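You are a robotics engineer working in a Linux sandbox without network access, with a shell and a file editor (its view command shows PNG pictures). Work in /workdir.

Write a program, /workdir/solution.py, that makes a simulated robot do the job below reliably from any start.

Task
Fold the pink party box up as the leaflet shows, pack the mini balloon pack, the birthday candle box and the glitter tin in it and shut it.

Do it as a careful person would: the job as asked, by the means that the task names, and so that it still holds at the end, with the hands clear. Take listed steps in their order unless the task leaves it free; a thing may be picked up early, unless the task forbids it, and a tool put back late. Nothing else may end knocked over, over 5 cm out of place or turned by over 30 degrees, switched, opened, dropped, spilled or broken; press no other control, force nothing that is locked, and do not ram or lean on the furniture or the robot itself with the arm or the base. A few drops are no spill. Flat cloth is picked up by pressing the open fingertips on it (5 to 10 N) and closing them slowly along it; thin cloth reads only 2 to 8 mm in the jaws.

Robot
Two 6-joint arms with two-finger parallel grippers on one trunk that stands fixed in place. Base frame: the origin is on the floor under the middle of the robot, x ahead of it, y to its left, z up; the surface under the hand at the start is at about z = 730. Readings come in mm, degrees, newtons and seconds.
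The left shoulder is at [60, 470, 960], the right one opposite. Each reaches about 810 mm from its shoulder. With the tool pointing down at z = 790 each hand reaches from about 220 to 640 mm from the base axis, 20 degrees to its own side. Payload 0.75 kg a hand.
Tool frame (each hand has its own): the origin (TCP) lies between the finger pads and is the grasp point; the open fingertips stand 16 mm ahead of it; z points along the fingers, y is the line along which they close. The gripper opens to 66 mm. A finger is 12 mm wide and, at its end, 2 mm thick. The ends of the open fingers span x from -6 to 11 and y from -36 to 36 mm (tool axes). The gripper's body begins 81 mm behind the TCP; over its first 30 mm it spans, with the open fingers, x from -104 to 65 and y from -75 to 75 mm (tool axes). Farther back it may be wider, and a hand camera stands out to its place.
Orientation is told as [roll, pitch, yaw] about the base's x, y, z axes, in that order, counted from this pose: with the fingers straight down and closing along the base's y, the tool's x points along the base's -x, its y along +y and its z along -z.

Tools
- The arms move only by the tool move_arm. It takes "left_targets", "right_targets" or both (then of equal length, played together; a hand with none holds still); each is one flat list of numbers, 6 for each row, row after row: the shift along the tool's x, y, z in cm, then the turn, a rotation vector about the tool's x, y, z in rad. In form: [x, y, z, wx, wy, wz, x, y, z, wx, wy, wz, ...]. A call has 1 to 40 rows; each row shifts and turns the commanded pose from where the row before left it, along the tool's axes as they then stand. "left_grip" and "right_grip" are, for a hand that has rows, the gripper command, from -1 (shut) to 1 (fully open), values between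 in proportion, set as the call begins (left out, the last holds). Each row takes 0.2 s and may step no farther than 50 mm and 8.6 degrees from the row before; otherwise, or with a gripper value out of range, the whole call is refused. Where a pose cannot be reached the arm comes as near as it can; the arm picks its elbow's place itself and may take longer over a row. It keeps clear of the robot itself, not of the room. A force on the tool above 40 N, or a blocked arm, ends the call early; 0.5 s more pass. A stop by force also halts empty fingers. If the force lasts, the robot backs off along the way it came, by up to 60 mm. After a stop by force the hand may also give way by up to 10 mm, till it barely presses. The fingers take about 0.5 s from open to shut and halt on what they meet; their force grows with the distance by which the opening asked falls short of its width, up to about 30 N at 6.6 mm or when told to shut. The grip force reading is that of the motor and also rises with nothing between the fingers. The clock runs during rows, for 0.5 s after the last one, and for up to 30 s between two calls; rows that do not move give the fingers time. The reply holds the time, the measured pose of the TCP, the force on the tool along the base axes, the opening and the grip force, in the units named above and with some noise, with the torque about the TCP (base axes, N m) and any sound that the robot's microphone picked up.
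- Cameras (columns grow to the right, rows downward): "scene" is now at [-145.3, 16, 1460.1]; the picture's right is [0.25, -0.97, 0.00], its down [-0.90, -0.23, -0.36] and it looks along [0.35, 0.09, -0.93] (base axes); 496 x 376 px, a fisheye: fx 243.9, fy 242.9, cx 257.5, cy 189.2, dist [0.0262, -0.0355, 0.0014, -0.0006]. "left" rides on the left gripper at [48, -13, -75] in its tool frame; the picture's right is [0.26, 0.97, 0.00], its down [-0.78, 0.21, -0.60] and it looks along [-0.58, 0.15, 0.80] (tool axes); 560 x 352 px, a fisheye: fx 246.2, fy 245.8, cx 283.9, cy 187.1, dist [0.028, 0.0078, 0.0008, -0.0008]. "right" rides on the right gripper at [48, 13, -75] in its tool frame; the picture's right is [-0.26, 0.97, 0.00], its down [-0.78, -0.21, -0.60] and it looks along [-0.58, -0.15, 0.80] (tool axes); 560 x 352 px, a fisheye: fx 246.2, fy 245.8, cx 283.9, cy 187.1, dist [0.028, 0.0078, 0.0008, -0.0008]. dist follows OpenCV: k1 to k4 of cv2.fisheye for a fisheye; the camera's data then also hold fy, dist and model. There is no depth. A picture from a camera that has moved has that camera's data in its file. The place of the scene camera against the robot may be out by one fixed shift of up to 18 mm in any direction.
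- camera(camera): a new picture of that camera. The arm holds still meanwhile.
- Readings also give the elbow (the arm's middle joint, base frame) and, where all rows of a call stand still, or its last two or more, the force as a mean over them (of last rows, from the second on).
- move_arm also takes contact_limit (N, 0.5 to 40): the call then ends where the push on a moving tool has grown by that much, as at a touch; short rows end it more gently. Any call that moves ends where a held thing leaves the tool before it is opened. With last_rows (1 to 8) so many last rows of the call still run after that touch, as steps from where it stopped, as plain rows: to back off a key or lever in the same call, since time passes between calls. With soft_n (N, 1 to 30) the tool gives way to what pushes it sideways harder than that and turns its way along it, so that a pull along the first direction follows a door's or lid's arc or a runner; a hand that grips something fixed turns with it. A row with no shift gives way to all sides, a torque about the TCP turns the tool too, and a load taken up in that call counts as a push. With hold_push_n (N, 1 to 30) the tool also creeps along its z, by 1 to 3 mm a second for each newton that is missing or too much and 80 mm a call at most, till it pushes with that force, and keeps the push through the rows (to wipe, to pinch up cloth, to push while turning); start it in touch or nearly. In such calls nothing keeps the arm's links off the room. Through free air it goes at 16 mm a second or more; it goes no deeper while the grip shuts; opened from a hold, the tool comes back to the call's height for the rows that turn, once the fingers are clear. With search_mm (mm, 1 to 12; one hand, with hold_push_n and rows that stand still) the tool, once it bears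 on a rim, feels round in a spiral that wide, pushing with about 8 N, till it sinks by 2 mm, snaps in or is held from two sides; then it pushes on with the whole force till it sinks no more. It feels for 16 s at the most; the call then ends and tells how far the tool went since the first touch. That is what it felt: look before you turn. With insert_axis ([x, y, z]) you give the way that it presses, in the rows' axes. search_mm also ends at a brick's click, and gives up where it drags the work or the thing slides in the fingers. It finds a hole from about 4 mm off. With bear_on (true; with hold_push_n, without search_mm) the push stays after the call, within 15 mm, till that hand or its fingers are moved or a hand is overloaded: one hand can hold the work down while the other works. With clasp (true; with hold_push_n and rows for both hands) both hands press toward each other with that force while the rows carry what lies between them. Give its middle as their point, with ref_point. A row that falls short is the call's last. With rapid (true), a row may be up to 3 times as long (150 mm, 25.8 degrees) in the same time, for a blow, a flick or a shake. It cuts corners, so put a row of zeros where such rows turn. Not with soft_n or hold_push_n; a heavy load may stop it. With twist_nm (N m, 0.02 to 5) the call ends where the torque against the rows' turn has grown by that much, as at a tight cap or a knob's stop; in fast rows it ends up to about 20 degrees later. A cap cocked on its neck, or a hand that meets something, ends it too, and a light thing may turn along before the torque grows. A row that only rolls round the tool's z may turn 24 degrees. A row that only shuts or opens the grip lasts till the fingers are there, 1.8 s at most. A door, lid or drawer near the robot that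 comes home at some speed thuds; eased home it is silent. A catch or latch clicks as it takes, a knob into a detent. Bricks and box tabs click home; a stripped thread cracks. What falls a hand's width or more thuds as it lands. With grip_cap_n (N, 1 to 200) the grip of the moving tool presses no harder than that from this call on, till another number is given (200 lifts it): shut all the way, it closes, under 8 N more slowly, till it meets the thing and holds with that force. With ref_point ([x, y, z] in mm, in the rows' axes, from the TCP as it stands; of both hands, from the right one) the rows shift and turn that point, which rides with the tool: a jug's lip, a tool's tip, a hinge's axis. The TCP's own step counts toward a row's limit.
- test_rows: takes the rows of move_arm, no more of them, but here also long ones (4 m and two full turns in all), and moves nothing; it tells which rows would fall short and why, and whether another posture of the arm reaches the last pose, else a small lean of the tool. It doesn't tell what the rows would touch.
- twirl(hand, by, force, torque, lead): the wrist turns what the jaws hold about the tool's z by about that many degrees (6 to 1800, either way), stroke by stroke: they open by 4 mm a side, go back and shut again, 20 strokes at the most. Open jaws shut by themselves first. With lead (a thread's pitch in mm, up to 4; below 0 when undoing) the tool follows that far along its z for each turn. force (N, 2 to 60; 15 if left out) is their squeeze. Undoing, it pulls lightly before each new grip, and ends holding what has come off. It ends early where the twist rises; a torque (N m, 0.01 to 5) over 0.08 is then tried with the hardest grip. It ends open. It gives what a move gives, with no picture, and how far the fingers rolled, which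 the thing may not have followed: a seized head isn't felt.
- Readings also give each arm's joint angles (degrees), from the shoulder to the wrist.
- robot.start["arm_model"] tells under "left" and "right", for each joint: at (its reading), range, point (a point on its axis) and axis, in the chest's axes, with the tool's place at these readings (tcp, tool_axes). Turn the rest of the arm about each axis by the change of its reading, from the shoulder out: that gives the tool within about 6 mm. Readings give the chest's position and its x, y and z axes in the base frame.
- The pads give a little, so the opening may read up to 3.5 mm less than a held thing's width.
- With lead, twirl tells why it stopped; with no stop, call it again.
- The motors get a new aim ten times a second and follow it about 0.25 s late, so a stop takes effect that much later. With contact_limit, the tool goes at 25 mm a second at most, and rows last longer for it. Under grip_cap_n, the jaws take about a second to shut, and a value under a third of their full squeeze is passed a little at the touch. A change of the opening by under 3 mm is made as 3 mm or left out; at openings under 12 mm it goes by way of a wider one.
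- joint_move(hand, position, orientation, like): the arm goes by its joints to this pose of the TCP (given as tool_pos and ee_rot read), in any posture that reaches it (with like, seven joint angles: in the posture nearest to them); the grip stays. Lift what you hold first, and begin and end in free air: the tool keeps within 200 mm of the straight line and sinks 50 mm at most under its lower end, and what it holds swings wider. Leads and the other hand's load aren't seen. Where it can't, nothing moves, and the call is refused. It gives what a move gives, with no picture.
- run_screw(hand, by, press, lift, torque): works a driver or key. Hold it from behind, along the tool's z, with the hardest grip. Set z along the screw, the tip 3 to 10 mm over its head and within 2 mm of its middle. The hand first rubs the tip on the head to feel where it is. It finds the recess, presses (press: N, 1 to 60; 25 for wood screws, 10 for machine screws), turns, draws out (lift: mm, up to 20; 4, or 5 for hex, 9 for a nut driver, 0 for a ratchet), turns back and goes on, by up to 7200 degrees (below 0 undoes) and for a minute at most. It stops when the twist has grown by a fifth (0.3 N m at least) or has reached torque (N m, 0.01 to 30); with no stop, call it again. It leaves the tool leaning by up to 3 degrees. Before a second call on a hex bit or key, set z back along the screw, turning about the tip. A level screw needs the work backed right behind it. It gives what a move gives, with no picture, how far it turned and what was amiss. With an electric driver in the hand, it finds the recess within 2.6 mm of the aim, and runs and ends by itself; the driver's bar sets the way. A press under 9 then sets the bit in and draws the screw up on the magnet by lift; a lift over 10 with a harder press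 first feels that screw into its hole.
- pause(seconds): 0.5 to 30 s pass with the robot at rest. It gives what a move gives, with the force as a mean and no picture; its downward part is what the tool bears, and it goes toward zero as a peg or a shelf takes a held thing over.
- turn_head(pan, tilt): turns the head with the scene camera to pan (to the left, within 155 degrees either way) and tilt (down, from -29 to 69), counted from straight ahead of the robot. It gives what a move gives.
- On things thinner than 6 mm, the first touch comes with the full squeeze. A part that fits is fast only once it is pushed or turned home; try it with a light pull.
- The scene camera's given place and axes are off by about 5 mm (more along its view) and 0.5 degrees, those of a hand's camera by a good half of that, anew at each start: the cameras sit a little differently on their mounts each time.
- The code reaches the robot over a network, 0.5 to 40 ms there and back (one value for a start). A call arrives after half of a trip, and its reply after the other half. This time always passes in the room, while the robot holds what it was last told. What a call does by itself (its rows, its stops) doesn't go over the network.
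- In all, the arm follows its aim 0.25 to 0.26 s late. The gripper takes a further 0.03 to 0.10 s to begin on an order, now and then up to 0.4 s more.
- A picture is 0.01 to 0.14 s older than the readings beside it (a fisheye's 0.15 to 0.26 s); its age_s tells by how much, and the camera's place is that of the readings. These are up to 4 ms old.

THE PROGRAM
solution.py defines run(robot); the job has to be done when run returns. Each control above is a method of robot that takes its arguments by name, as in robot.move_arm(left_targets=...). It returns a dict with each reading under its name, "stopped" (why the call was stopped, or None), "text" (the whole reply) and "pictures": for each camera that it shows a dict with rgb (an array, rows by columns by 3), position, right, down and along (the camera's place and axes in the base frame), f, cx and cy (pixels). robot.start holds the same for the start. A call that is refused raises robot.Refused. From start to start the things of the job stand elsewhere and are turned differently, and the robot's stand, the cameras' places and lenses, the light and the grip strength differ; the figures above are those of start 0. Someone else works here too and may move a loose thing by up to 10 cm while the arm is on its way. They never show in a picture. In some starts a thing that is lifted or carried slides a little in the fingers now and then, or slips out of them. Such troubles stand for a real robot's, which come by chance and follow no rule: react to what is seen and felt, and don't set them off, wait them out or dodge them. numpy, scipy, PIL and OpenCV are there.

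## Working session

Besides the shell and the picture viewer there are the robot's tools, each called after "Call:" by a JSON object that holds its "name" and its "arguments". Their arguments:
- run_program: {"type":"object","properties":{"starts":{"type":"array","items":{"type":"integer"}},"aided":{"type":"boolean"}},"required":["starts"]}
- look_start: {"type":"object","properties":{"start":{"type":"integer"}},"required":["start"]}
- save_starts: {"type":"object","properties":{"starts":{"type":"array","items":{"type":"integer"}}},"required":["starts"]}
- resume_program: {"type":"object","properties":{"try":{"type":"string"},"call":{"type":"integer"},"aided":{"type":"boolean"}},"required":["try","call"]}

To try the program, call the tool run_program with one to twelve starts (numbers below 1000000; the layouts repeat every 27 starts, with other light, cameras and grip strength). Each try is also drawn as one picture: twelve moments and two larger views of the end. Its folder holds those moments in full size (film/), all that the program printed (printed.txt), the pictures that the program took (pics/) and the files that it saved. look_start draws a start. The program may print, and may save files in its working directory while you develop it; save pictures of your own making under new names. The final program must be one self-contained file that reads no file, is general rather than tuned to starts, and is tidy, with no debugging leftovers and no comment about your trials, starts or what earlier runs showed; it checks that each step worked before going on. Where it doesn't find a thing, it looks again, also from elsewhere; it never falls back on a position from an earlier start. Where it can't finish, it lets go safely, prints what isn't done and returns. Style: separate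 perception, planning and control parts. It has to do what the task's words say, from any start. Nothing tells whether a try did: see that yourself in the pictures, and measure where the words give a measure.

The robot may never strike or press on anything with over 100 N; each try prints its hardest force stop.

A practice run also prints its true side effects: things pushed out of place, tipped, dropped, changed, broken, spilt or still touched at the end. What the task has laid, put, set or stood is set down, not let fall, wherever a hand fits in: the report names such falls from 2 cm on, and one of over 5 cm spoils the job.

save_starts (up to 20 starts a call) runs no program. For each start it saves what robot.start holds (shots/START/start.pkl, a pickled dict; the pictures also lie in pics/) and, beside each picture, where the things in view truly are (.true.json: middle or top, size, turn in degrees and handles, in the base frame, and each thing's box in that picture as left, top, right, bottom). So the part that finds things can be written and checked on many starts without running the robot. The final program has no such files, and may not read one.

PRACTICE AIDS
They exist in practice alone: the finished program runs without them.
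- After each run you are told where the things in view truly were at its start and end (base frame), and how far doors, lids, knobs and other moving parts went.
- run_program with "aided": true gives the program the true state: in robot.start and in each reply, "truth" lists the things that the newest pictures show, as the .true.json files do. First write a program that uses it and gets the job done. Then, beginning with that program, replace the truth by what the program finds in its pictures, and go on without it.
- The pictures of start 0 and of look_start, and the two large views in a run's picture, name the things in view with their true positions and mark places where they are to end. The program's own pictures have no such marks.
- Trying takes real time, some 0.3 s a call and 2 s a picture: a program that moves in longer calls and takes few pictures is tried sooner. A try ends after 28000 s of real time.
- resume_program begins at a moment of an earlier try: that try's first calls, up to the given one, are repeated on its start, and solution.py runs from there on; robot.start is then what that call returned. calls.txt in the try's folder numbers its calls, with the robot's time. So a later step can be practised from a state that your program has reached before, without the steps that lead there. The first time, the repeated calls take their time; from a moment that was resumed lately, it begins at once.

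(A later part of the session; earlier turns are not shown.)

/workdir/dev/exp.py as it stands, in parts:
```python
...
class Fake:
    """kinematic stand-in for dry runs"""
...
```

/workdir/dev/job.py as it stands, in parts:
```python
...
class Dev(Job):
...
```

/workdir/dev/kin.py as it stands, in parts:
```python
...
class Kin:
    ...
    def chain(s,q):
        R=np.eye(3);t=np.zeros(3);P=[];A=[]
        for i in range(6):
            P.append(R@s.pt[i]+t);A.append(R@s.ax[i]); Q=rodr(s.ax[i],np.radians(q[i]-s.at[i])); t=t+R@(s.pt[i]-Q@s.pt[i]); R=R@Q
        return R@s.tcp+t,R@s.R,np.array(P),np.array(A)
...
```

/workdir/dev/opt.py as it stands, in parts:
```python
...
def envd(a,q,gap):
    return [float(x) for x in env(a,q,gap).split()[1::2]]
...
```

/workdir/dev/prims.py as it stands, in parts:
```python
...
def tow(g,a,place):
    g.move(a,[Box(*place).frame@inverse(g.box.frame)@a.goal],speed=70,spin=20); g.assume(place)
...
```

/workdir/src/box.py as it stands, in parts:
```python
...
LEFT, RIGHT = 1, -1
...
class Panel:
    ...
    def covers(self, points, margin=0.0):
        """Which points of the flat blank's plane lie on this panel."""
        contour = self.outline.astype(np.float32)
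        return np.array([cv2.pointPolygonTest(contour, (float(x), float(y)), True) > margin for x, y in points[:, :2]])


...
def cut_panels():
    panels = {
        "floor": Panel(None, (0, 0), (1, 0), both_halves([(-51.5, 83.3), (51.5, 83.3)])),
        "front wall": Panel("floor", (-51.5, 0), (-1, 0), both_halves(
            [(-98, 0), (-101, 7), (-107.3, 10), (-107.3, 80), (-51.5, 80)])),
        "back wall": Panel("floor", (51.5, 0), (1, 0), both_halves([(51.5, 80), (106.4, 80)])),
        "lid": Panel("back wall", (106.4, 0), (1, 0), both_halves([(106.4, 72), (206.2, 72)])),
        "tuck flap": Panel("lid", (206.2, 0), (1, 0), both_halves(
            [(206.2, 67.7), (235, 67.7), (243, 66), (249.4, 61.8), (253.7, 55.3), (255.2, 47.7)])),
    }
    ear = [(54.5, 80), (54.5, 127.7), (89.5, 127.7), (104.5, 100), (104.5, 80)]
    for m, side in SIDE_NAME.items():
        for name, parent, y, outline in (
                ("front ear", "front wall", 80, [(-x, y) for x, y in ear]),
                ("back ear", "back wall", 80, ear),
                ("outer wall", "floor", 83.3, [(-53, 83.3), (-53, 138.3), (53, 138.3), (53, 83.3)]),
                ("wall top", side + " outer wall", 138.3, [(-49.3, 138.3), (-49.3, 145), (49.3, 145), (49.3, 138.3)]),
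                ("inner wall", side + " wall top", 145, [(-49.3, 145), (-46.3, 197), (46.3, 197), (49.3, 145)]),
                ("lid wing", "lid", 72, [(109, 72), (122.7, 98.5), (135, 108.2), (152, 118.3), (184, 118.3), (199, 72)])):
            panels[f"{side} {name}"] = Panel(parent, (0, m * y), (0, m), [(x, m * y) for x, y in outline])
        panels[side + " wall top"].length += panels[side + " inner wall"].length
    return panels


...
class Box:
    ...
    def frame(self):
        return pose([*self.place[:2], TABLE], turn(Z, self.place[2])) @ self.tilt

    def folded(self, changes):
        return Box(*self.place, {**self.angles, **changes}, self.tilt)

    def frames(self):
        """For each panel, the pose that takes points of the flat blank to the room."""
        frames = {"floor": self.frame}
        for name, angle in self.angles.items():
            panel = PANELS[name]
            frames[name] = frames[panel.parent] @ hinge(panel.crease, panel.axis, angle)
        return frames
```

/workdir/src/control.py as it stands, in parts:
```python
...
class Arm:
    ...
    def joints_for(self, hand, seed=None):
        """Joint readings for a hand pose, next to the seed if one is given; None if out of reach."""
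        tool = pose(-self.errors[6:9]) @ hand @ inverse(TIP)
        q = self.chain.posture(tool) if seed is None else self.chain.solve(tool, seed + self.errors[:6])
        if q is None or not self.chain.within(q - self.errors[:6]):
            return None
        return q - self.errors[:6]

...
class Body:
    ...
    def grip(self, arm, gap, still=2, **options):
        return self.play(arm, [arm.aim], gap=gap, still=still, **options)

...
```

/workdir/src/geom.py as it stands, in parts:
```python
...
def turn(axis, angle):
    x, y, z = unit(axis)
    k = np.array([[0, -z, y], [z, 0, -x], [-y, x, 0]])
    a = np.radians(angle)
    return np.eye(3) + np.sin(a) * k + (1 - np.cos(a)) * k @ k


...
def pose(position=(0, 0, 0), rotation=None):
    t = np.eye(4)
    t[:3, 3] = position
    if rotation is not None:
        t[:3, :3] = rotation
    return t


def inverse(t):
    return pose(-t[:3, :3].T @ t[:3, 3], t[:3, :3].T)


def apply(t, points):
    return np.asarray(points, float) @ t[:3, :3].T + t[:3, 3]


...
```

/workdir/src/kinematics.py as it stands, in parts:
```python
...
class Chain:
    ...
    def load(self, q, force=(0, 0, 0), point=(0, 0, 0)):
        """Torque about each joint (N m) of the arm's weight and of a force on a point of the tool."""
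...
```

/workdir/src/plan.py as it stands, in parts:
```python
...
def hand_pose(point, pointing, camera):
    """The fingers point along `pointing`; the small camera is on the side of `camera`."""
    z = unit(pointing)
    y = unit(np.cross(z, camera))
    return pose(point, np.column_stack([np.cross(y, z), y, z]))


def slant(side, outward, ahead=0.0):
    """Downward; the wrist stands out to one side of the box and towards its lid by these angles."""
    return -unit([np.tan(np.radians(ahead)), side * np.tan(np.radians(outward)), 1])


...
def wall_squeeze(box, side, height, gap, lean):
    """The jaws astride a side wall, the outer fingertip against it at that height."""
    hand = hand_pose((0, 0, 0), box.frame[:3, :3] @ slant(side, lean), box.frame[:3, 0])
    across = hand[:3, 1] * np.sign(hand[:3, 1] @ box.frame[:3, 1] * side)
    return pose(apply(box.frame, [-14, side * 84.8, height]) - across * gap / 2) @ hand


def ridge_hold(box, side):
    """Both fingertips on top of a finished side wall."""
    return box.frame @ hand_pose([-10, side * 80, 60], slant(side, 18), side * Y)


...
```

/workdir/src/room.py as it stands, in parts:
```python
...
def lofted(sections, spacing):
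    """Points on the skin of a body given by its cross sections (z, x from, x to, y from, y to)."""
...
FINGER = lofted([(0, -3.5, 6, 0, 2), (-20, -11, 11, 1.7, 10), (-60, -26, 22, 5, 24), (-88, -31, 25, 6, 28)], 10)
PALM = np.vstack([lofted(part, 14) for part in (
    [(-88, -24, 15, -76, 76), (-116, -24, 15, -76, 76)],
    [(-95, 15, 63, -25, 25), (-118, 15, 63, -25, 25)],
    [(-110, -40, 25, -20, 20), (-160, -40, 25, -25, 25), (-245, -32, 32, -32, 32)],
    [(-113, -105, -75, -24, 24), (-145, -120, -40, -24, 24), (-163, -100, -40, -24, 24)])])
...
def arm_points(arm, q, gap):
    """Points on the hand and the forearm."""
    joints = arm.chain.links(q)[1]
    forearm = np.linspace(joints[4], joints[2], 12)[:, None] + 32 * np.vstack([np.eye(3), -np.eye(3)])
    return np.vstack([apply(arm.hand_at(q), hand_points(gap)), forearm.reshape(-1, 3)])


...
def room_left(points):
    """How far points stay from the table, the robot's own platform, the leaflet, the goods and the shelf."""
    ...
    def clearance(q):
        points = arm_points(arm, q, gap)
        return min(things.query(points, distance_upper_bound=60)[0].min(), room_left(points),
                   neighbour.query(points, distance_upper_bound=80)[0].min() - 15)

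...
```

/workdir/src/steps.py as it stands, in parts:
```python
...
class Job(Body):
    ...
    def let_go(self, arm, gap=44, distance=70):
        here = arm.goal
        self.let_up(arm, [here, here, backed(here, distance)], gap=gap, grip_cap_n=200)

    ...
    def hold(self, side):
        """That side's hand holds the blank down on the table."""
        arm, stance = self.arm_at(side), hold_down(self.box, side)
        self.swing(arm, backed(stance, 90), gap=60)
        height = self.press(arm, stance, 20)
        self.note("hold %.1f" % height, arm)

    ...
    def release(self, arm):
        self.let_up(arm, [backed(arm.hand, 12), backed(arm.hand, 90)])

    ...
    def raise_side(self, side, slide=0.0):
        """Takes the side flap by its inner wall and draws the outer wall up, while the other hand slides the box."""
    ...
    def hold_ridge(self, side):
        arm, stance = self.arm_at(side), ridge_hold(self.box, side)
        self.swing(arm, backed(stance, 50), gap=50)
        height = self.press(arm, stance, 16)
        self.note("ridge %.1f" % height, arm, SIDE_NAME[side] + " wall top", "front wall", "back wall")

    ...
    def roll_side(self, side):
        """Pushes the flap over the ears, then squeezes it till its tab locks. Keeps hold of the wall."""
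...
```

View /workdir/runs/063_start9/film.png

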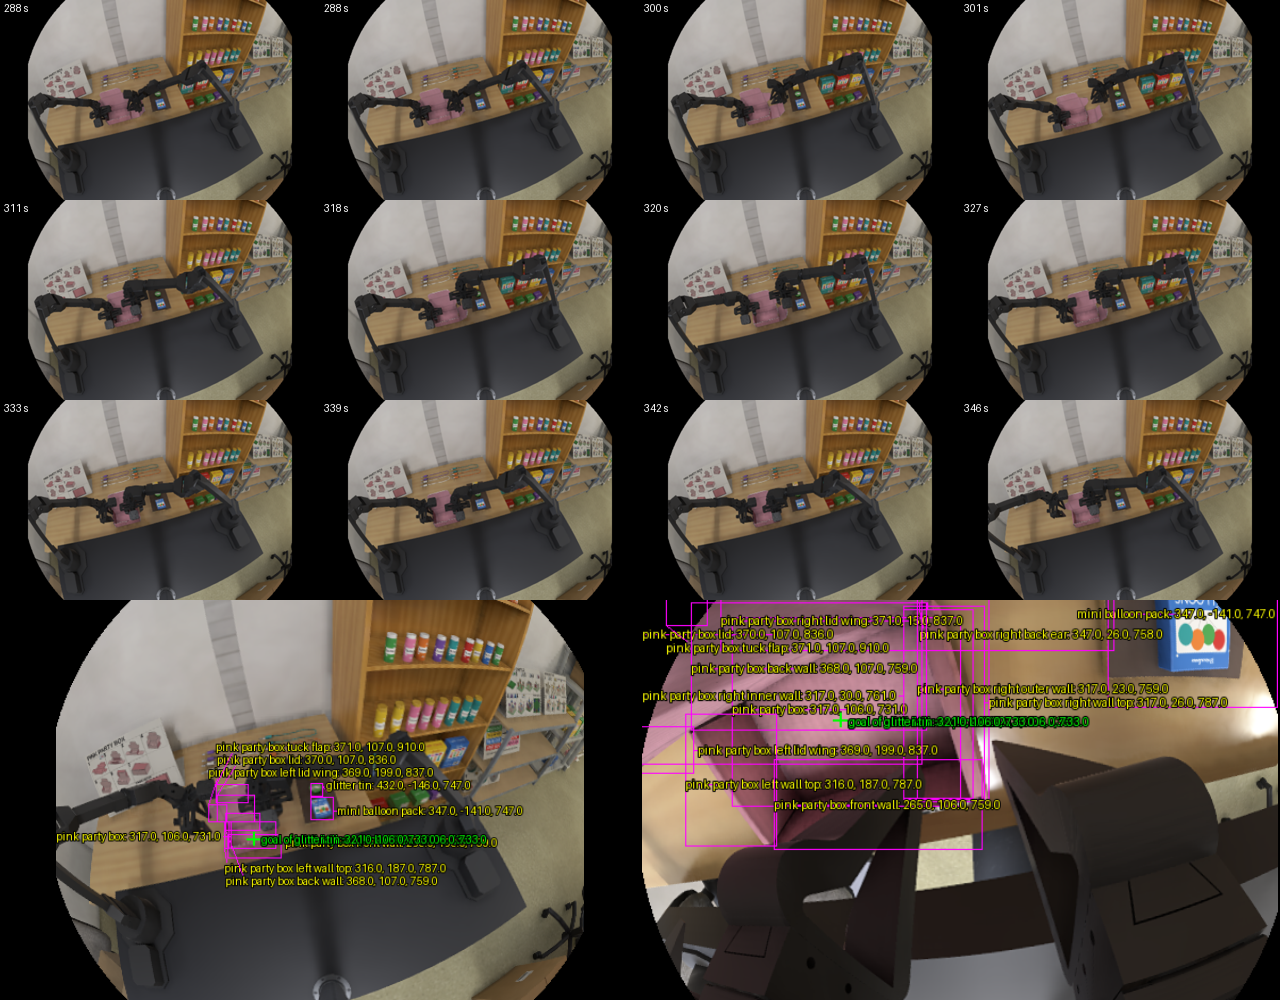

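View /workdir/start0/pics/000_scene.png

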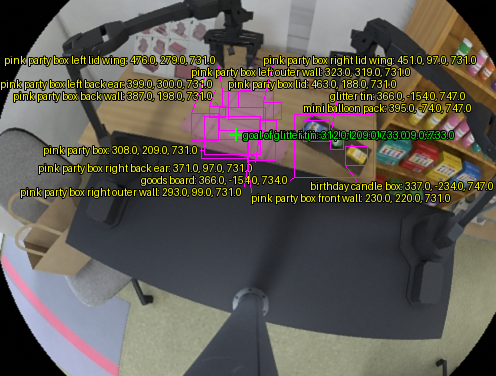

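```bash
cd /workdir
tail -3 runs/063_start9/calls.txt; ls runs/063_start9 runs/063_start9/film; ls start0 start0/pics; cat dev/clear.py dev/opt.py dev/t23.py src/kinematics.py src/geom.py
```

```text
206 344.4 s move_arm
207 345.9 s move_arm
208 345.9 s camera
runs/063_start9:
calls.txt
film
film.png
log.pkl
pics
printed.txt
solution.py
states.pkl

runs/063_start9/film:
00_288s.png
01_288s.png
02_300s.png
03_301s.png
04_311s.png
05_318s.png
06_320s.png
07_327s.png
08_333s.png
09_339s.png
10_342s.png
11_346s.png
start0:
pics

start0/pics:
000_left.json
000_left.png
000_right.json
000_right.png
000_scene.json
000_scene.png
"""clearance model (development only)"""
import sys; sys.path[:0]=['/workdir/dev','/workdir/src']
from box import *
from scipy.spatial import cKDTree
def loft(secs,d):
    """secs: (z,x0,x1,y0,y1) -> surface points"""
    P=[]
    for a,b in zip(secs,secs[1:]):
        for f in np.linspace(0,1,int(abs(a[0]-b[0])/d)+2):
            z,x0,x1,y0,y1=np.array(a)*(1-f)+np.array(b)*f
            xs=np.linspace(x0,x1,int((x1-x0)/d)+2); ys=np.linspace(y0,y1,int((y1-y0)/d)+2)
            cap=(f==0 and a is secs[0]) or (f==1 and b is secs[-1])
            P+=[(x,y,z) for x in xs for y in ys if cap or x in(x0,x1) or y in(y0,y1)]
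    return np.array(P)
FING=loft([(0,-3.5,6,0,2),(-20,-11,11,1.7,10),(-40,-18.5,17,3.5,17),(-60,-26,22,5,24),(-72,-32,25,6,28),(-88,-30,24,6,28)],3)
BODY={'rail':loft([(-88,-24,15,-76,76),(-116,-24,15,-76,76)],6),'cam':loft([(-95,15,63,-25,25),(-118,15,63,-25,25)],6),
      'motor':loft([(-110,-40,25,-20,20),(-160,-40,25,-25,25),(-245,-32,32,-32,32)],8),'d405':loft([(-113,-105,-75,-24,24),(-145,-120,-40,-24,24),(-163,-100,-40,-24,24)],7)}
def parts(gap):
    return {'f+':FING+[0,gap/2,0],'f-':(FING+[0,gap/2,0])*[1,-1,1],**BODY}
def sd2(poly,p):
    a=poly; b=np.roll(poly,-1,0); e=b-a; w=p[:,None]-a; t=np.clip((w*e).sum(2)/(e*e).sum(1),0,1); d=np.linalg.norm(w-t[...,None]*e,axis=2).min(1)
    c=((a[:,1]>p[:,None,1])!=(b[:,1]>p[:,None,1]))&(p[:,None,0]<e[:,0]*(p[:,None,1]-a[:,1])/(e[:,1]+1e-9)+a[:,0])
    return np.where(c.sum(1)%2,-d,d)
def clearance(box,hand,gap,lim=8,skip=()):
    out={}; F=box.frames() if box else {}
    for pn,P in parts(gap).items():
        W=apply(hand,P)
        out[pn,'table']=W[:,2].min()-TABLE
        out[pn,'platform']=np.hypot(np.maximum(W[:,0]-177,0),np.maximum(W[:,2]-837,0)).min()-8
        for n,f in F.items():
            q=apply(inverse(f),W); dz=abs(q[:,2]-1.5)-1.5; o=PANELS[n].outline; m=(dz<lim)&(q[:,:2]>o.min(0)-lim).all(1)&(q[:,:2]<o.max(0)+lim).all(1)
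            if not m.any(): continue
            d=sd2(o,q[m,:2]); dz=dz[m]
            out[pn,n]=np.where(d<0,np.where(dz<-1,d,dz),np.hypot(d,np.maximum(dz,0))).min()
    return {k:v for k,v in out.items() if v<lim and k[1] not in skip}
def cloud(arm,q,gap):
    h=arm.hand_at(q); _,p,_=arm.chain.links(q); P=[apply(h,x[::2]) for x in parts(gap).values()]
    S=np.array([[1,0,0],[-1,0,0],[0,1,0],[0,-1,0],[0,0,1],[0,0,-1]])*32
    for a,b in((p[4],p[2]),):
        for f in np.linspace(0,1,12): P.append(a+f*(b-a)+S)
    return np.vstack(P)
def between(a,qa,ga,b,qb,gb): return cKDTree(cloud(a,qa,ga)).query(cloud(b,qb,gb))[0].min()
def fmt(c): return ' '.join('%s/%s:%.0f'%(a,''.join(w[0] for w in b.split()) if ' ' in b else b,v) for (a,b),v in sorted(c.items(),key=lambda kv:kv[1]))
from prims import *
def envd(a,q,gap):
    return [float(x) for x in env(a,q,gap).split()[1::2]]
def holder_pose(b,x,y,tilt,az,up,z=3):
    d=-(np.sin(np.radians(tilt))*(turn(Z,az)@X)+np.cos(np.radians(tilt))*Z)
    return b.frame@hand_pose([x,y,z],d,up*Z)
def score(a,H,gap,boxes,others=(),skip=('floor','table'),lim=20):
    q=a.joints_for(H)
    if q is None: return None
    c={}
    for b in boxes:
        for k,v in clear.clearance(b,H,gap,lim).items():
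            if k[0][0]=='f' and k[1] in skip: continue
            c[k]=min(v,c.get(k,99))
    d=min([clear.between(a,q,gap,o,qo,go) for o,qo,go in others]+[200])
    return min(list(c.values())+[lim]),c,d,q,envd(a,q,gap)
from t19 import *
from plan import *
import plan
from scipy.optimize import differential_evolution
FF=lofted([(0,-3.5,6,0,2),(-20,-11,11,1.7,10),(-60,-26,22,5,24)],5)
def dense(b,skip=()):
    out=[]
    for n,f in b.frames().items():
        if n in skip: continue
        p=PANELS[n]; lo,hi=p.outline.min(0),p.outline.max(0); G=np.array([(x,y,1.5) for x in np.linspace(lo[0],hi[0],int((hi[0]-lo[0])/3)+2) for y in np.linspace(lo[1],hi[1],int((hi[1]-lo[1])/3)+2)]); out.append(apply(f,G[p.covers(G,-.5)]))
    return cKDTree(np.vstack(out))
def prep(m,end,first,pl=(346,153,0)):
    s=SIDE_NAME[m]; A={'front wall':82,'back wall':76,'right wall top':26,'right inner wall':26,'left inner wall':27}
    if not first: A[s+(' back ear' if end=='front' else ' front ear')]=84
    b=Box(*pl,A); return b,dense(b,(f'{s} {end} ear',))
def ev(x,m,end,S,v=False):
    b,T=S; a=L if m==1 else R; plan.EAR_STANCE[m,end]=np.reshape(x,(3,3)); gap=EAR_GAP[end]; sg=1 if end=='back' else -1
    s=ear_push(b,m,end,0,away=gap/2-3); ps=np.linspace(0,143,9); P=[ear_push(b,m,end,k) for k in ps]; ent=[pose(m*42*b.frame[:3,1]+26*Z)@s,s]; ex=[P[4],raised(P[4],60)]
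    Q=path(a,ent+P+ex)
    if Q is None: return 100
    k=sg*m; F=FF+[0,gap/2,0]; push,free=F*[1,k,1],F*[1,-k,1]
    c=lambda pts,Hs:T.query(np.vstack([apply(h,pts) for h in Hs]),distance_upper_bound=30)[0].min()-1.5
    E=[b.folded({f'{SIDE_NAME[m]} {end} ear':k,end+' wall':np.interp(k,[0,100],[b.angles[end+' wall'],90])}).frames()[f'{SIDE_NAME[m]} {end} ear'] for k in ps]
    dep=[];fr=[]
    for e,h in zip(E,P):
        p=apply(inverse(e)@h,push); r=sg*p[:,0]; y=m*p[:,1]; on=(r>54.5)&(r<104.5)&(y<127.7)&(y>80)&((r-89.5)*1.85<127.7-y); dep.append(p[on,2].max() if on.any() else 9)
        o=apply(inverse(e)@h,free); fr.append(np.sqrt(np.maximum(m*o[:,1]-127.7,0)**2+np.maximum(sg*o[:,0]-100,0)**2+(o[:,2]-1.5)**2).min()-1.5)
    W=np.vstack([apply(h,hand_points(gap)) for h in ent+P])
    sc=[c(push,ent+P)+3,c(free,ent+P)+2,c(PALM,ent+P)-2,room_left(W[W[:,2]>760])-3,abs(Q[:,4]).min()-12,margin(a,Q),Q[:,2].min()-38,min(fr)+6,14-3*max(dep[:5])]
    if v: print('  ',np.round(x).astype(int).reshape(3,3).tolist(),np.round(sc),'dep',np.round(dep),Q.min(0).round(),Q.max(0).round())
    return -min(min(sc),13)-.2*np.minimum(sc,20).mean()+.01*abs(np.diff(np.reshape(x,(3,3)))).sum()
if __name__=='__main__':
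  old={k:np.array(v,float).ravel() for k,v in EAR_STANCE.items()}
  for m,end,first in eval(sys.argv[1]):
    S=prep(m,end,first); print(m,end,first); ev(old[m,end],m,end,S,True)
    bd=[(15,45)]*3+([(-8,15),(-25,10),(-30,0),(75,125),(80,170),(90,190)] if end=='back' else [(-15,10),(-15,15),(-5,25),(65,110),(25,110),(0,110)])
    r=differential_evolution(ev,bd,args=(m,end,S),popsize=6,maxiter=45,seed=1,polish=False); ev(r.x,m,end,S,True)
from geom import *

# ---------------------------------------------------------------------------
# Arm model
# ---------------------------------------------------------------------------

JOINTS = [0, 1, 3, 4, 5, 6]
LINK_MASS = (0.8, 0.32, 0.41, 0.12, 0.75)


class Chain:
    """The joints of one arm as the motors know them."""

    def __init__(self, start, side):
        model = start["arm_model"][side]
        chest = np.array(start["chest position"], float) * Z
        self.home = np.array(model["at"], float)[JOINTS]
        self.limits = np.array(model["range"], float)[JOINTS]
        self.points = np.array(model["point"], float)[JOINTS] + chest
        self.axes = unit(np.array(model["axis"], float)[JOINTS])
        axes = Rotation.from_matrix(np.array(model["tool_axes"]).T).as_matrix()
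        self.tool = pose(np.array(model["tcp"]) + chest, axes)
        self.cross = np.array([np.cross(np.eye(3), a) for a in self.axes])
        self.cross2 = self.cross @ self.cross

    def links(self, q):
        """Tool pose, joint points and joint axes."""
        a = np.radians(q - self.home)[:, None, None]
        turns = np.eye(3) + np.sin(a) * self.cross + (1 - np.cos(a)) * self.cross2
        r, t = np.eye(3), np.zeros(3)
        points, axes = np.empty((6, 3)), np.empty((6, 3))
        for i in range(6):
            points[i], axes[i] = r @ self.points[i] + t, r @ self.axes[i]
            r = r @ turns[i]
            t = points[i] - r @ self.points[i]
        return pose(t, r) @ self.tool, points, axes

    def forward(self, q):
        return self.links(q)[0]

    def solve(self, target, q):
        """Joint angles near q for a tool pose, or None."""
        q = np.array(q, float)
        for _ in range(30):
            tool, points, axes = self.links(q)
            shift = target[:3, 3] - tool[:3, 3]
            spin = to_rotvec(target[:3, :3] @ tool[:3, :3].T)
            if np.abs(shift).max() < 0.01 and np.abs(spin).max() < 0.005:
                return q
            jacobian = np.vstack([np.radians(np.cross(axes, tool[:3, 3] - points).T), axes.T])
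            step = np.linalg.solve(jacobian.T @ jacobian + 1e-6 * np.eye(6), jacobian.T @ np.r_[shift, spin])
            q += step * min(1.0, 25.0 / np.abs(step).max())
        return None

    def posture(self, target):
        """Joint angles for a tool pose with the elbow up and the wrist bent forward, or None."""
        wrist = apply(target, apply(inverse(self.tool), self.points[4])) - self.points[1]
        swing = np.degrees(np.arctan2(wrist[1], wrist[0])) * self.axes[0, 2]
        home = self.points[4] - self.points[1]
        q = self.home.copy()
        q[0] += swing - np.degrees(np.arctan2(home[1], home[0])) * self.axes[0, 2]
        q[1:5] = 30, 90, 0, 60
        q[5] += wrap(to_rotvec(self.forward(q)[:3, :3].T @ target[:3, :3])[2])
        q = self.solve(target, q)
        if q is None:
            return None
        if wrap(q[4]) < 0:
            q[3:] = q[3] + 180, -q[4], q[5] + 180
        return wrap(q)

    def within(self, q, margin=2.0):
        return bool((q > self.limits[:, 0] + margin).all() and (q < self.limits[:, 1] - margin).all())

    def load(self, q, force=(0, 0, 0), point=(0, 0, 0)):
        """Torque about each joint (N m) of the arm's weight and of a force on a point of the tool."""
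        tool, p, axes = self.links(q)
        centres = [(p[1] + p[2]) / 2, (p[2] + p[3]) / 2, (p[3] + p[4]) / 2,
                   p[4] + 45 * tool[:3, 2], apply(tool, [-10, 0, -100])]
        torque = (np.cross(apply(tool, point) - p, force) * axes).sum(1)
        for link, (mass, centre) in enumerate(zip(LINK_MASS, centres), 1):
            lever = centre - p[:link + 1]
            torque[:link + 1] += 9.81 * mass * (lever[:, 0] * axes[:link + 1, 1] - lever[:, 1] * axes[:link + 1, 0])
        return torque / 1000
import numpy as np
import cv2
from scipy.ndimage import map_coordinates
from scipy.optimize import least_squares
from scipy.spatial import cKDTree
from scipy.spatial.transform import Rotation

# ---------------------------------------------------------------------------
# Geometry. Lengths are in mm, angles in degrees, poses are 4 x 4 matrices.
# ---------------------------------------------------------------------------

X, Y, Z = np.eye(3)
FINGERS_DOWN = np.diag([-1.0, 1.0, -1.0])


class Trouble(Exception):
    """A step did not work out."""


def unit(v):
    v = np.asarray(v, float)
    return v / (np.linalg.norm(v, axis=-1, keepdims=True) + 1e-12)


def turn(axis, angle):
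    x, y, z = unit(axis)
    k = np.array([[0, -z, y], [z, 0, -x], [-y, x, 0]])
    a = np.radians(angle)
    return np.eye(3) + np.sin(a) * k + (1 - np.cos(a)) * k @ k


def from_rotvec(v):
    return turn(v, np.linalg.norm(v))


def to_rotvec(r):
    return np.degrees(cv2.Rodrigues(np.ascontiguousarray(r))[0].ravel())


def pose(position=(0, 0, 0), rotation=None):
    t = np.eye(4)
    t[:3, 3] = position
    if rotation is not None:
        t[:3, :3] = rotation
    return t


def inverse(t):
    return pose(-t[:3, :3].T @ t[:3, 3], t[:3, :3].T)


def apply(t, points):
    return np.asarray(points, float) @ t[:3, :3].T + t[:3, 3]


def hinge(point, axis, angle):
    r = turn(axis, angle)
    return pose(np.asarray(point, float) - r @ point, r)


def raised(hand, height):
    return pose(height * Z) @ hand


def backed(hand, distance):
    return hand @ pose(-distance * Z)


def blend(a, b, f):
    r = a[:3, :3] @ from_rotvec(f * to_rotvec(a[:3, :3].T @ b[:3, :3]))
    return pose(a[:3, 3] + f * (b[:3, 3] - a[:3, 3]), r)


def gap_between(a, b):
    """Distance and angle between two poses."""
    return (np.linalg.norm(a[:3, 3] - b[:3, 3]),
            np.linalg.norm(to_rotvec(a[:3, :3].T @ b[:3, :3])))


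def from_rpy(rpy):
    return Rotation.from_euler("xyz", rpy, degrees=True).as_matrix() @ FINGERS_DOWN


def to_rpy(r):
    return Rotation.from_matrix(r @ FINGERS_DOWN).as_euler("xyz", degrees=True)


def heading(t):
    return np.degrees(np.arctan2(t[1, 0], t[0, 0]))


def wrap(angle, period=360.0):
    return (angle + period / 2) % period - period / 2
```

```bash
cd /workdir; python3 - <<'E'
import json,glob,numpy as np
t=json.load(open(glob.glob('shots/9/pics/*scene.true.json')[0])); t=t['things'] if isinstance(t,dict) else t
for x in t:
    if 'party box ' not in x['name'] or 'inside' in x['name']: print({k:v for k,v in x.items() if k not in('box','pixels')})
for s in range(27):
    T={}
    for f in glob.glob('shots/%d/pics/*.true.json'%s):
        t=json.load(open(f)); t=t['things'] if isinstance(t,dict) else t
        T.update({x['name']:x for x in t})
    o=''
    for n in('goods board','mini balloon pack','birthday candle box','glitter tin'):
        if n in T:
            x=T[n]; c=x['centre']; d=np.hypot(c[0]-60,c[1]+470); az=np.degrees(np.arctan2(c[1]+470,c[0]-60))
            o+=' | %4d %4d y%4d d%3d'%(c[0],c[1],x.get('yaw',0),d)
        else: o+=' | -'
    print(s,o)
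E
cat dev/exp.py | head -70; cat dev/rig.py | head -30
```

```text
{'name': 'pink party box', 'centre': [358.0, 220.0, 731.0], 'size': [166.0, 103.0, 3.0], 'yaw': -92.0, 'tilt': 0, 'foot_top_z': [730.0, 733.0]}
{'name': 'mini balloon pack', 'centre': [347.0, -141.0, 747.0], 'size': [56.0, 72.0, 16.0], 'yaw': 90.0, 'tilt': 0, 'foot_top_z': [739.0, 755.0]}
{'name': 'pink party box inside', 'top': [362.0, 220.0, 733.0], 'size': [122.0, 76.0], 'yaw': -92.0}
{'name': 'birthday candle box', 'centre': [517.0, -151.0, 747.0], 'size': [40.0, 68.0, 16.0], 'yaw': 83.0, 'tilt': 0, 'foot_top_z': [739.0, 755.0]}
{'name': 'glitter tin', 'centre': [432.0, -146.0, 747.0], 'size': [44.0, 44.0, 17.0], 'yaw': 86.0, 'tilt': 0, 'foot_top_z': [739.0, 756.0]}
0  |  366 -154 y -20 d439 |  395  -74 y -16 d518 |  337 -234 y -23 d363 |  366 -154 y -20 d439
1  |  384 -160 y -41 d448 |  439  -95 y -37 d533 |  329 -225 y -44 d363 |  384 -160 y -41 d448
2  | - |  300  -98 y  54 d442 |  430 -207 y  47 d453 |  365 -152 y  50 d440
3  |  355 -154 y 122 d432 |  282 -198 y 126 d351 |  427 -109 y 119 d514 |  355 -154 y 122 d432
4  | - |  505  -31 y -20 d625 |  435 -185 y -27 d471 |  470 -108 y -24 d546
5  |  523 -154 y 158 d560 |  491 -233 y 162 d491 |  555  -76 y 155 d632 |  523 -154 y 158 d560
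6  | - |  515 -153 y -86 d554 |  345 -153 y -93 d426 |  430 -153 y -90 d487
7  |  366 -158 y -28 d437 |  405  -82 y -24 d519 |  326 -233 y -31 d356 |  366 -158 y -28 d437
8  |  425 -180 y-106 d466 |  507 -204 y-102 d520 |  344 -156 y-109 d423 |  425 -180 y-106 d466
9  | - |  347 -141 y  90 d436 |  517 -151 y  83 d557 |  432 -146 y  86 d493
10  |  431 -189 y -76 d465 |  513 -169 y -72 d543 |  348 -210 y -79 d388 |  431 -189 y -76 d465
11  |  364  -79 y  80 d495 |  280  -64 y  84 d461 |  448  -94 y  77 d540 |  364  -79 y  80 d495
12  | - |  354 -262 y-164 d360 |  317  -96 y-171 d453 |  335 -179 y-168 d400
13  |  392 -103 y 107 d494 |  311 -128 y 111 d424 |  474  -79 y 104 d569 |  392 -103 y 107 d494
14  | - |  417  -91 y 102 d520 |  585  -68 y  95 d661 |  501  -80 y  98 d588
15  |  456 -146 y-125 d511 |  525 -195 y-121 d540 |  387  -97 y-128 d496 |  456 -146 y-125 d511
16  |  397 -155 y   9 d461 |  383  -71 y  13 d513 |  411 -238 y   6 d420 |  397 -155 y   9 d461
17  |  384 -157 y  42 d450 |  327  -94 y  46 d461 |  441 -220 y  39 d455 |  384 -157 y  42 d450
18  |  434 -105 y -87 d522 |  519 -100 y -83 d589 |  350 -110 y -90 d462 |  434 -105 y -87 d522
19  | - |  361  -43 y  -3 d522 |  339 -212 y -10 d380 |  350 -127 y  -7 d449
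20  |  382  -91 y  88 d497 |  297  -88 y  92 d449 |  467  -94 y  85 d554 |  382  -91 y  88 d497
21  |  326 -123 y -85 d437 |  410 -115 y -81 d498 |  241 -131 y -88 d384 |  326 -123 y -85 d437
22  |  363 -151 y-120 d439 |  436 -194 y-116 d466 |  289 -108 y-123 d428 |  363 -151 y-120 d439
23  |  423 -159 y 173 d478 |  413 -243 y 177 d419 |  432  -75 y 170 d542 |  423 -159 y 173 d478
24  |  368 -142 y -97 d449 |  453 -152 y -93 d505 |  284 -131 y-100 d406 |  368 -142 y -97 d449
25  |  452 -131 y -97 d518 |  536 -141 y -93 d578 |  368 -120 y-100 d466 |  452 -131 y -97 d518
26  |  455 -109 y -79 d535 |  538  -92 y -75 d609 |  371 -126 y -82 d463 |  455 -109 y -79 d535
"""development helpers: calibrated rig for start 9"""
import sys; sys.path[:0]=['/workdir/dev','/workdir/src']
from base import Logged, readlog
from control import *
np.set_printoptions(suppress=True,linewidth=200,precision=1)
CAL={'left':[.38,.06,.22,-.58,1.5,3.23,7.33,.96,1.16,-2.33,1.37,3.64,.24,-.03,-.03],'right':[-.3,-.38,.25,.75,-.84,2.5,-4.68,-1.68,.61,-.48,1.21,-1.64,-.3,0,0]}
class Rig:
    def __init__(s,robot):
        s.robot=robot=Logged(robot); s.arms={}
        for side in('left','right'):
            a=s.arms[side]=Arm(robot.start,side); a.errors=np.array(CAL[side],float)
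        s.L,s.R=s.arms['left'],s.arms['right']; s.T={}; s.take(robot.start)
    def sync(s,a):
        p=a.reading[:3,3]+[0,0,3]; r=to_rpy(a.reading[:3,:3]); o=s.robot.joint_move(hand=a.side,position=p.tolist(),orientation=r.tolist()); s.take(o); a.resync(); a.command=pose(p,from_rpy(r))
    def take(s,o):
        if 'left_tool_pos' in o:
            for a in s.arms.values(): a.read(o)
        if 'truth' in o:
            t=o['truth']; t=t['things'] if isinstance(t,dict) else t
            s.T={x['name'].replace('pink party ','').replace('box ',''):x for x in t}
    def move(s,paths,grip={},speed=100,spin=35,still=0,**k):
        """paths: arm -> list of poses"""
        Q={}
        n=max(len(p) for p in paths.values()); cur={a:a.goal for a in paths}; q={a:a.aim for a in paths}
        for a in paths: Q[a]=[]
        for i in range(n):
            m=1
            for a,p in paths.items():
                d,an=gap_between(cur[a],p[min(i,len(p)-1)]); m=max(m,int(np.ceil(max(d/speed,an/spin)/ROW_TIME)))
            for a,p in paths.items():
                t=p[min(i,len(p)-1)]
                for j in range(1,m+1):
                    q[a]=a.joints_for(blend(cur[a],t,j/m),q[a])
                    if q[a] is None: raise Trouble('reach %s %d %s'%(a.side,i,t))
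                    Q[a].append(q[a])
                cur[a]=t
        for a in Q: Q[a]+=[Q[a][-1]]*still
        N=len(next(iter(Q.values())))
        for i in range(0,N,40):
            args=dict(k)
            for a in Q:
                args[a.side+'_targets']=[float(x) for qq in Q[a][i:i+40] for x in a.drive(qq)]
                if a in grip: args[a.side+'_grip']=float(np.clip(grip[a]/33-1,-1,1))
            o=s.robot.move_arm(**args); s.take(o)
            if o['stopped']:
                print('STOP',o['stopped'][:150])
                for a in Q: a.resync()
                return o
        return o
    def go(s,a,*poses,grip=None,**k): return s.move({a:list(poses)},{} if grip is None else {a:grip},**k)
    def shot(s,cam):
        o=s.robot.camera(camera=cam); s.take(o)
        s.robot.note('shot',cam=cam,hands={n:a.hand for n,a in s.arms.items()},cams={n:a.camera_at(a.joints) for n,a in s.arms.items()},gaps={n:a.gap for n,a in s.arms.items()})
        return o['pictures'][cam]
def down(p,yaw=0,tilt=0,toward=0):
    """hand pose: fingers down, turned by yaw, then leaned so that the fingers point toward that heading"""
    return pose(p,turn(turn(Z,toward+90)@X,-tilt)@turn(Z,yaw)@FINGERS_DOWN)
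def jump(g,a,hand,like=None):
    t=pose(-a.errors[6:9])@hand@inverse(TIP); q=a.chain.solve(t,(a.aim if like is None else np.array(like,float)))-a.errors[:6]; c=a.chain.forward(q-SAG*a.chain.load(q))
    o=g.robot.joint_move(hand=a.side,position=c[:3,3].tolist(),orientation=to_rpy(c[:3,:3]).tolist(),like=np.insert(q,2,0).tolist()); g.take(o); a.resync(); a.command=c; a.aim=q
    return q
class Fake:
    """kinematic stand-in for dry runs"""
    Refused=Exception
    def __init__(s,n=9):
        import pickle,json
        s.start=pickle.load(open('/workdir/shots/%d/start.pkl'%n,'rb')); s.o=dict(s.start,text=''); s.C={k:Chain(s.start,k) for k in('left','right')}
        T={t['name']:t for c in('scene','left','right') for t in json.load(open('/workdir/shots/%d/pics/000_%s.true.json'%(n,c)))['things']}; s.start['truth']=s.o['truth']=list(T.values())
        s.q={k:c.home.copy() for k,c in s.C.items()}; s.cmd={k:c.forward(c.home) for k,c in s.C.items()}; s.qs={k:[] for k in s.C}
    def upd(s,k):
import sys; sys.path[:0]=['/workdir/dev','/workdir/src']
from exp import Logged,CAL,Fake,shots,readlog
from control import *
from plan import *
import clear
def short(n): return ''.join(w[0] for w in n.split()) if ' ' in n else n
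class Rig(Body):
    """start-9 calibration + true state"""
    def __init__(s,robot,resumed=False):
        s.dry=isinstance(robot,Fake); s.T={}; s.last={}; super().__init__(Logged(robot))
        for a in(s.left,s.right): a.errors=np.array(CAL[a.side],float)
        s.box=None; s.truth(robot.start)
    def take(s,o):
        super().take(o); s.truth(o); s.last=o
        if o.get('stopped'): print('STOP',o['stopped'][:110])
        t=o.get('text','')
        for w in('click','thud','crack','out of reach'):
            if w in t: print('HEARD',t[max(0,t.find(w)-40):t.find(w)+130].replace('\n',' '))
        return o
    def truth(s,o):
        if 'truth' not in o or (s.dry and s.box): return
        t=o['truth']; t=t['things'] if isinstance(t,dict) else t
        s.T={x['name'].replace('pink party ','').replace('box ',''):x for x in t}
        ang=dict(s.box.angles) if s.box else {}; ang.update({n:x['now'] for n,x in s.T.items() if n in PANELS})
        p=s.T['box']['centre'][:2]+[s.T['box']['yaw']+90] if 'box' in s.T else s.box.place
        N=[n for n in s.T if n in PANELS and 'ear' not in n and 'wing' not in n]
        def res(x):
            F=Box(*x,ang).frames(); return np.concatenate([(apply(F[n],PANELS[n].crease)-s.T[n]['pivot'])[:2] for n in N]+[(x-p)*[1,1,.5]])
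        s.box=Box(*least_squares(res,np.array(p,float)).x,ang)
    def press(s,a,c,f,point=(0,0,0)):
```

```bash
cd /workdir; cat > dev/t24.py <<'E'
from job import *
g=Dev(Fake(9)); L,R=g.left,g.right
A={'front wall':89,'back wall':89}
for s in('left','right'): A.update({s+' outer wall':90,s+' wall top':79,s+' inner wall':101,s+' front ear':90,s+' back ear':90})
def place(b,p,r,z,x=4): return b.frame@hand_pose([x,0,z],slant(-1,r,-p),X)
if __name__=='__main__':
  b=Box(330,100,30,A)
  for p in(8,12,16,20,24,28):
    for r in(0,8):
        print(p,r,[clear.fmt({k:v for k,v in clear.clearance(b,place(b,p,r,z),gp,16,('table','platform','floor')).items() if k[0]!='f-' or 'wall top' in k[1]}) for z,gp in((7,64),(40,50))])
  for cx,cy,yaw in[(317,106,0),(317,106,30),(320,112,40),(320,112,50),(335,100,45),(320,90,30),(320,80,20),(320,70,0),(310,115,45),(300,115,45)]:
    b=Box(cx,cy,yaw,A); o=''
    for p,r in((14,0),(14,8),(20,0),(20,8)):
        q=R.joints_for(place(b,p,r,7)); o+=' | '+('-' if q is None else 'q3 %.0f q6 %.0f plat %.0f'%(q[2],q[5],envd(R,q,64)[1]))
    q=R.joints_for(wall_squeeze(b,RIGHT,23,9.5,0)); print((cx,cy,yaw),o,'tow',None if q is None else q[[2,5]].round())
E
cd dev; python3 t24.py
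```

```text
8 0 ['cam/lid:-46', 'cam/lid:-1 cam/tf:2']
8 8 ['cam/lid:-49 f+/riw:9 f+/rwt:10 f+/rfe:13 f+/fw:15 f+/row:16', 'cam/lid:-1 cam/tf:1']
12 0 ['cam/lid:6 f+/fw:15', 'cam/lid:7 cam/tf:9']
12 8 ['cam/lid:6 f+/riw:8 f+/rwt:9 f+/fw:10 f+/rfe:12 f+/row:15', 'cam/lid:6 cam/tf:8']
16 0 ['f+/fw:10 cam/lid:14', 'cam/lid:14']
16 8 ['f+/fw:5 f+/riw:7 f+/rwt:9 f+/rfe:11 cam/lid:13 f+/row:14 rail/rwt:16', 'cam/lid:14 cam/tf:15']
20 0 ['f+/fw:5', '']
20 8 ['f+/fw:0 f+/riw:7 f+/rwt:9 f+/rfe:11 rail/rwt:12 rail/riw:13 rail/row:14 rail/fw:14 f+/row:14', '']
24 0 ['f+/fw:1 f+/riw:16', '']
24 8 ['f+/fw:-8 f+/riw:7 f+/rwt:9 rail/rwt:9 rail/row:10 rail/fw:10 rail/riw:11 f+/rfe:11 rail/rfe:13 f+/row:14', '']
28 0 ['f+/fw:-1 f+/riw:15', '']
28 8 ['f+/fw:-8 rail/fw:7 f+/riw:7 rail/row:8 rail/rwt:8 f+/rwt:9 rail/riw:9 rail/rfe:10 f+/rfe:11 f+/row:14', 'f+/fw:15']
(317, 106, 0)  | - | q3 39 q6 -108 plat 2 | - | q3 43 q6 -102 plat 0 tow [  58. -119.]
(317, 106, 30)  | - | q3 47 q6 -144 plat 15 | q3 46 q6 -136 plat 0 | q3 56 q6 -139 plat 0 tow [  47. -152.]
(320, 112, 40)  | - | q3 42 q6 -157 plat 29 | q3 46 q6 -148 plat 6 | q3 53 q6 -153 plat 15 tow [  33. -163.]
(320, 112, 50)  | - | q3 41 q6 -169 plat 44 | q3 49 q6 -161 plat 23 | q3 53 q6 -168 plat 33 tow None
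(335, 100, 45)  | q3 38 q6 -160 plat 39 | q3 45 q6 -165 plat 50 | q3 51 q6 -156 plat 29 | q3 56 q6 -163 plat 39 tow None
(320, 90, 30)  | q3 44 q6 -141 plat 9 | q3 54 q6 -145 plat 17 | q3 54 q6 -135 plat 0 | q3 62 q6 -139 plat 1 tow [  54. -153.]
(320, 80, 20)  | q3 47 q6 -130 plat 5 | q3 58 q6 -132 plat 10 | q3 54 q6 -124 plat 0 | q3 64 q6 -125 plat 0 tow [  62. -143.]
(320, 70, 0)  | q3 43 q6 -109 plat 4 | q3 58 q6 -108 plat 3 | q3 48 q6 -104 plat 0 | q3 61 q6 -100 plat 0 tow [  71. -121.]
(310, 115, 45)  | - | q3 43 q6 -162 plat 27 | q3 49 q6 -153 plat 4 | q3 54 q6 -159 plat 14 tow None
(300, 115, 45)  | q3 38 q6 -156 plat 8 | q3 46 q6 -161 plat 18 | q3 51 q6 -152 plat 0 | q3 56 q6 -158 plat 4 tow [  34. -167.]
```

```bash
cd /workdir
cat >> src/plan.py <<'E'


def wall_pinch(box, side):
    """A finished side wall between the jaws."""
    return box.frame @ hand_pose([-24, side * 80, 30], -Z, X)


def goods_grip(frame, pitch):
    """A thing taken by its long sides. Its frame lies under its middle, with x along its length."""
    return frame @ hand_pose([-1, 0, 5.5], slant(LEFT, 0, -pitch), X)


# At the start, the middle and the end of a wing's way: the hand's lean, the way it leans and its turn about itself.
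WING_STANCE = {
    LEFT: ((50, 50, 50), (45, 80, 110), (0, 0, 0)),
    RIGHT: ((50, 50, 50), (45, 80, 100), (0, 0, 0)),
}


def wing_push(box, side, angle, away=0.0):
    """The shut fingers push a wing with their tip, so near to the lid's crease that this does not give way."""
    name = SIDE_NAME[side] + " lid wing"
    lean, way, spin = (np.interp(angle, [0, 80, 160], knots) for knots in WING_STANCE[side])
    wing, outward = box.folded({name: angle}).frames()[name], box.frame[:3, :3] @ turn(Z, side * way) @ X
    pointing = -np.sin(np.radians(lean)) * outward - np.cos(np.radians(lean)) * Z
    hand = hand_pose(apply(wing, [143, side * 103, 0]), pointing, outward) @ pose(rotation=turn(Z, side * spin))
    tips = FINGER[FINGER[:, 2] == 0]
    depth = apply(inverse(wing) @ hand, np.vstack([tips, tips * [1, -1, 1]]))[:, 2].max()
    return pose(-(depth + away) * wing[:3, 2]) @ hand
E
cat > dev/t25.py <<'E'
from t24 import *
import plan
from scipy.optimize import differential_evolution
FF=lofted([(0,-3.5,6,0,2),(-20,-11,11,1.7,10),(-60,-26,22,5,24),(-88,-31,25,6,28)],6); FF=np.vstack([FF,FF*[1,-1,1]])
def dense(b,skip=()):
    out=[]
    for n,f in b.frames().items():
        if n in skip: continue
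        p=PANELS[n]; lo,hi=p.outline.min(0),p.outline.max(0); G=np.array([(x,y,1.5) for x in np.linspace(lo[0],hi[0],int((hi[0]-lo[0])/3)+2) for y in np.linspace(lo[1],hi[1],int((hi[1]-lo[1])/3)+2)]); out.append(apply(f,G[p.covers(G,-.5)]))
    return cKDTree(np.vstack(out))
def path(a,P):
    q=a.joints_for(P[0]); Q=[q]
    for h in P[1:]:
        if q is None: return None
        q=a.joints_for(h,q); Q.append(q)
    return None if q is None else np.array(Q)
def margin(a,Q): return min((Q-a.chain.limits[:,0]).min(),(a.chain.limits[:,1]-Q).min())
def prep(m,pl,hold,**A2):
    b=Box(*pl,{**A,**{k.replace('_',' '):v for k,v in A2.items()}}); o=R if m==1 else L; h,gp=hold(b)
    return b,dense(b,(SIDE_NAME[m]+' lid wing',)),cKDTree(arm_points(o,o.joints_for(h),gp))
def ev(x,m,S,v=False):
    b,T,O=S; a=L if m==1 else R; plan.WING_STANCE[m]=np.reshape(x,(3,3)); n=SIDE_NAME[m]+' lid wing'
    ps=np.linspace(0,160,9); P=[wing_push(b,m,k) for k in ps]; ent=[wing_push(b,m,0,20)]
    Q=path(a,ent+P)
    if Q is None: return 100
    c=lambda pts,Hs:T.query(np.vstack([apply(h,pts) for h in Hs]),distance_upper_bound=40)[0].min()-1.5
    dep=[]
    for k,h in zip(ps,P):
        p=apply(inverse(b.folded({n:k}).frames()[n])@h,FF[FF[:,2]<-12]); on=(p[:,0]>122)&(p[:,0]<199)&(m*p[:,1]>72)&(m*p[:,1]<118)&(p[:,2]<30); dep.append(p[on,2].max() if on.any() else -9)
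    W=np.vstack([arm_points(a,q,0) for q in Q])
    sc=[c(FF,ent+P)+6,c(PALM,ent+P)-2,room_left(W)-3,O.query(W,distance_upper_bound=60)[0].min()-15,abs(Q[:,4]).min()-12,margin(a,Q),Q[:,2].min()-35,10-2*max(dep[:6]),14-2*max(dep)]
    if v: print('  ',np.round(x).astype(int).reshape(3,3).tolist(),np.round(sc),'dep',np.round(dep),Q.min(0).round(),Q.max(0).round())
    return -min(min(sc),13)-.2*np.minimum(sc,20).mean()+.01*abs(np.diff(np.reshape(x,(3,3)))).sum()
if __name__=='__main__':
  m=int(sys.argv[1]); pl=(315,105,0)
  S=prep(m,pl,lambda b:(ridge_hold(b,RIGHT),50),right_lid_wing=88) if m==1 else prep(m,pl,lambda b:(wall_pinch(b,LEFT),9))
  ev(np.ravel(WING_STANCE[m]),m,S,True)
  r=differential_evolution(ev,[(25,70)]*3+[(20,75),(50,120),(80,150)]+[(-60,60)]*3,args=(m,S),popsize=6,maxiter=35,seed=1,polish=False); ev(r.x,m,S,True)
E
cd dev; export OMP_NUM_THREADS=1; (timeout 500 python3 t25.py 1 > /tmp/a1 &  timeout 500 python3 t25.py -1 > /tmp/a2; wait); cat /tmp/a1 /tmp/a2
```

```text
   [[50, 50, 50], [45, 80, 110], [0, 0, 0]] [ 9. 30.  6. inf 17. 23. 56. 12. 15.] dep [-1. -3. -5. -6. -8. -6. -5. -3. -1.] [  18.   17.   91.   44.   29. -152.] [  36.   39.  135.  123.   80. -139.]
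   [[50, 53, 54], [25, 108, 120], [-15, -16, -22]] [14. inf 20. inf 20. 23. 41. 18. 21.] dep [-4. -4. -4. -5. -5. -7. -8. -7. -3.] [  18.   16.   76.   35.   32. -148.] [  40.   46.  143.  152.   94. -126.]
   [[50, 50, 50], [45, 80, 100], [0, 0, 0]] [ 6. 27. 59. inf  9.  9. 11. 12. 10.] dep [-1. -3. -5. -6. -8. -6. -4. -2.  2.] [  39.   38.   46.   49.   21. -114.] [  54.   61.   94.   83.   85. -103.]
   [[58, 38, 29], [64, 65, 137], [-38, -37, -36]] [15. 21. 58. 25. 17. 19. 37. 14. 16.] dep [-2. -4. -4. -4. -3. -3. -2. -2. -1.] [ 37.  37.  72. -18.  29. -83.] [64. 51. 86. 69. 66. 65.]
```

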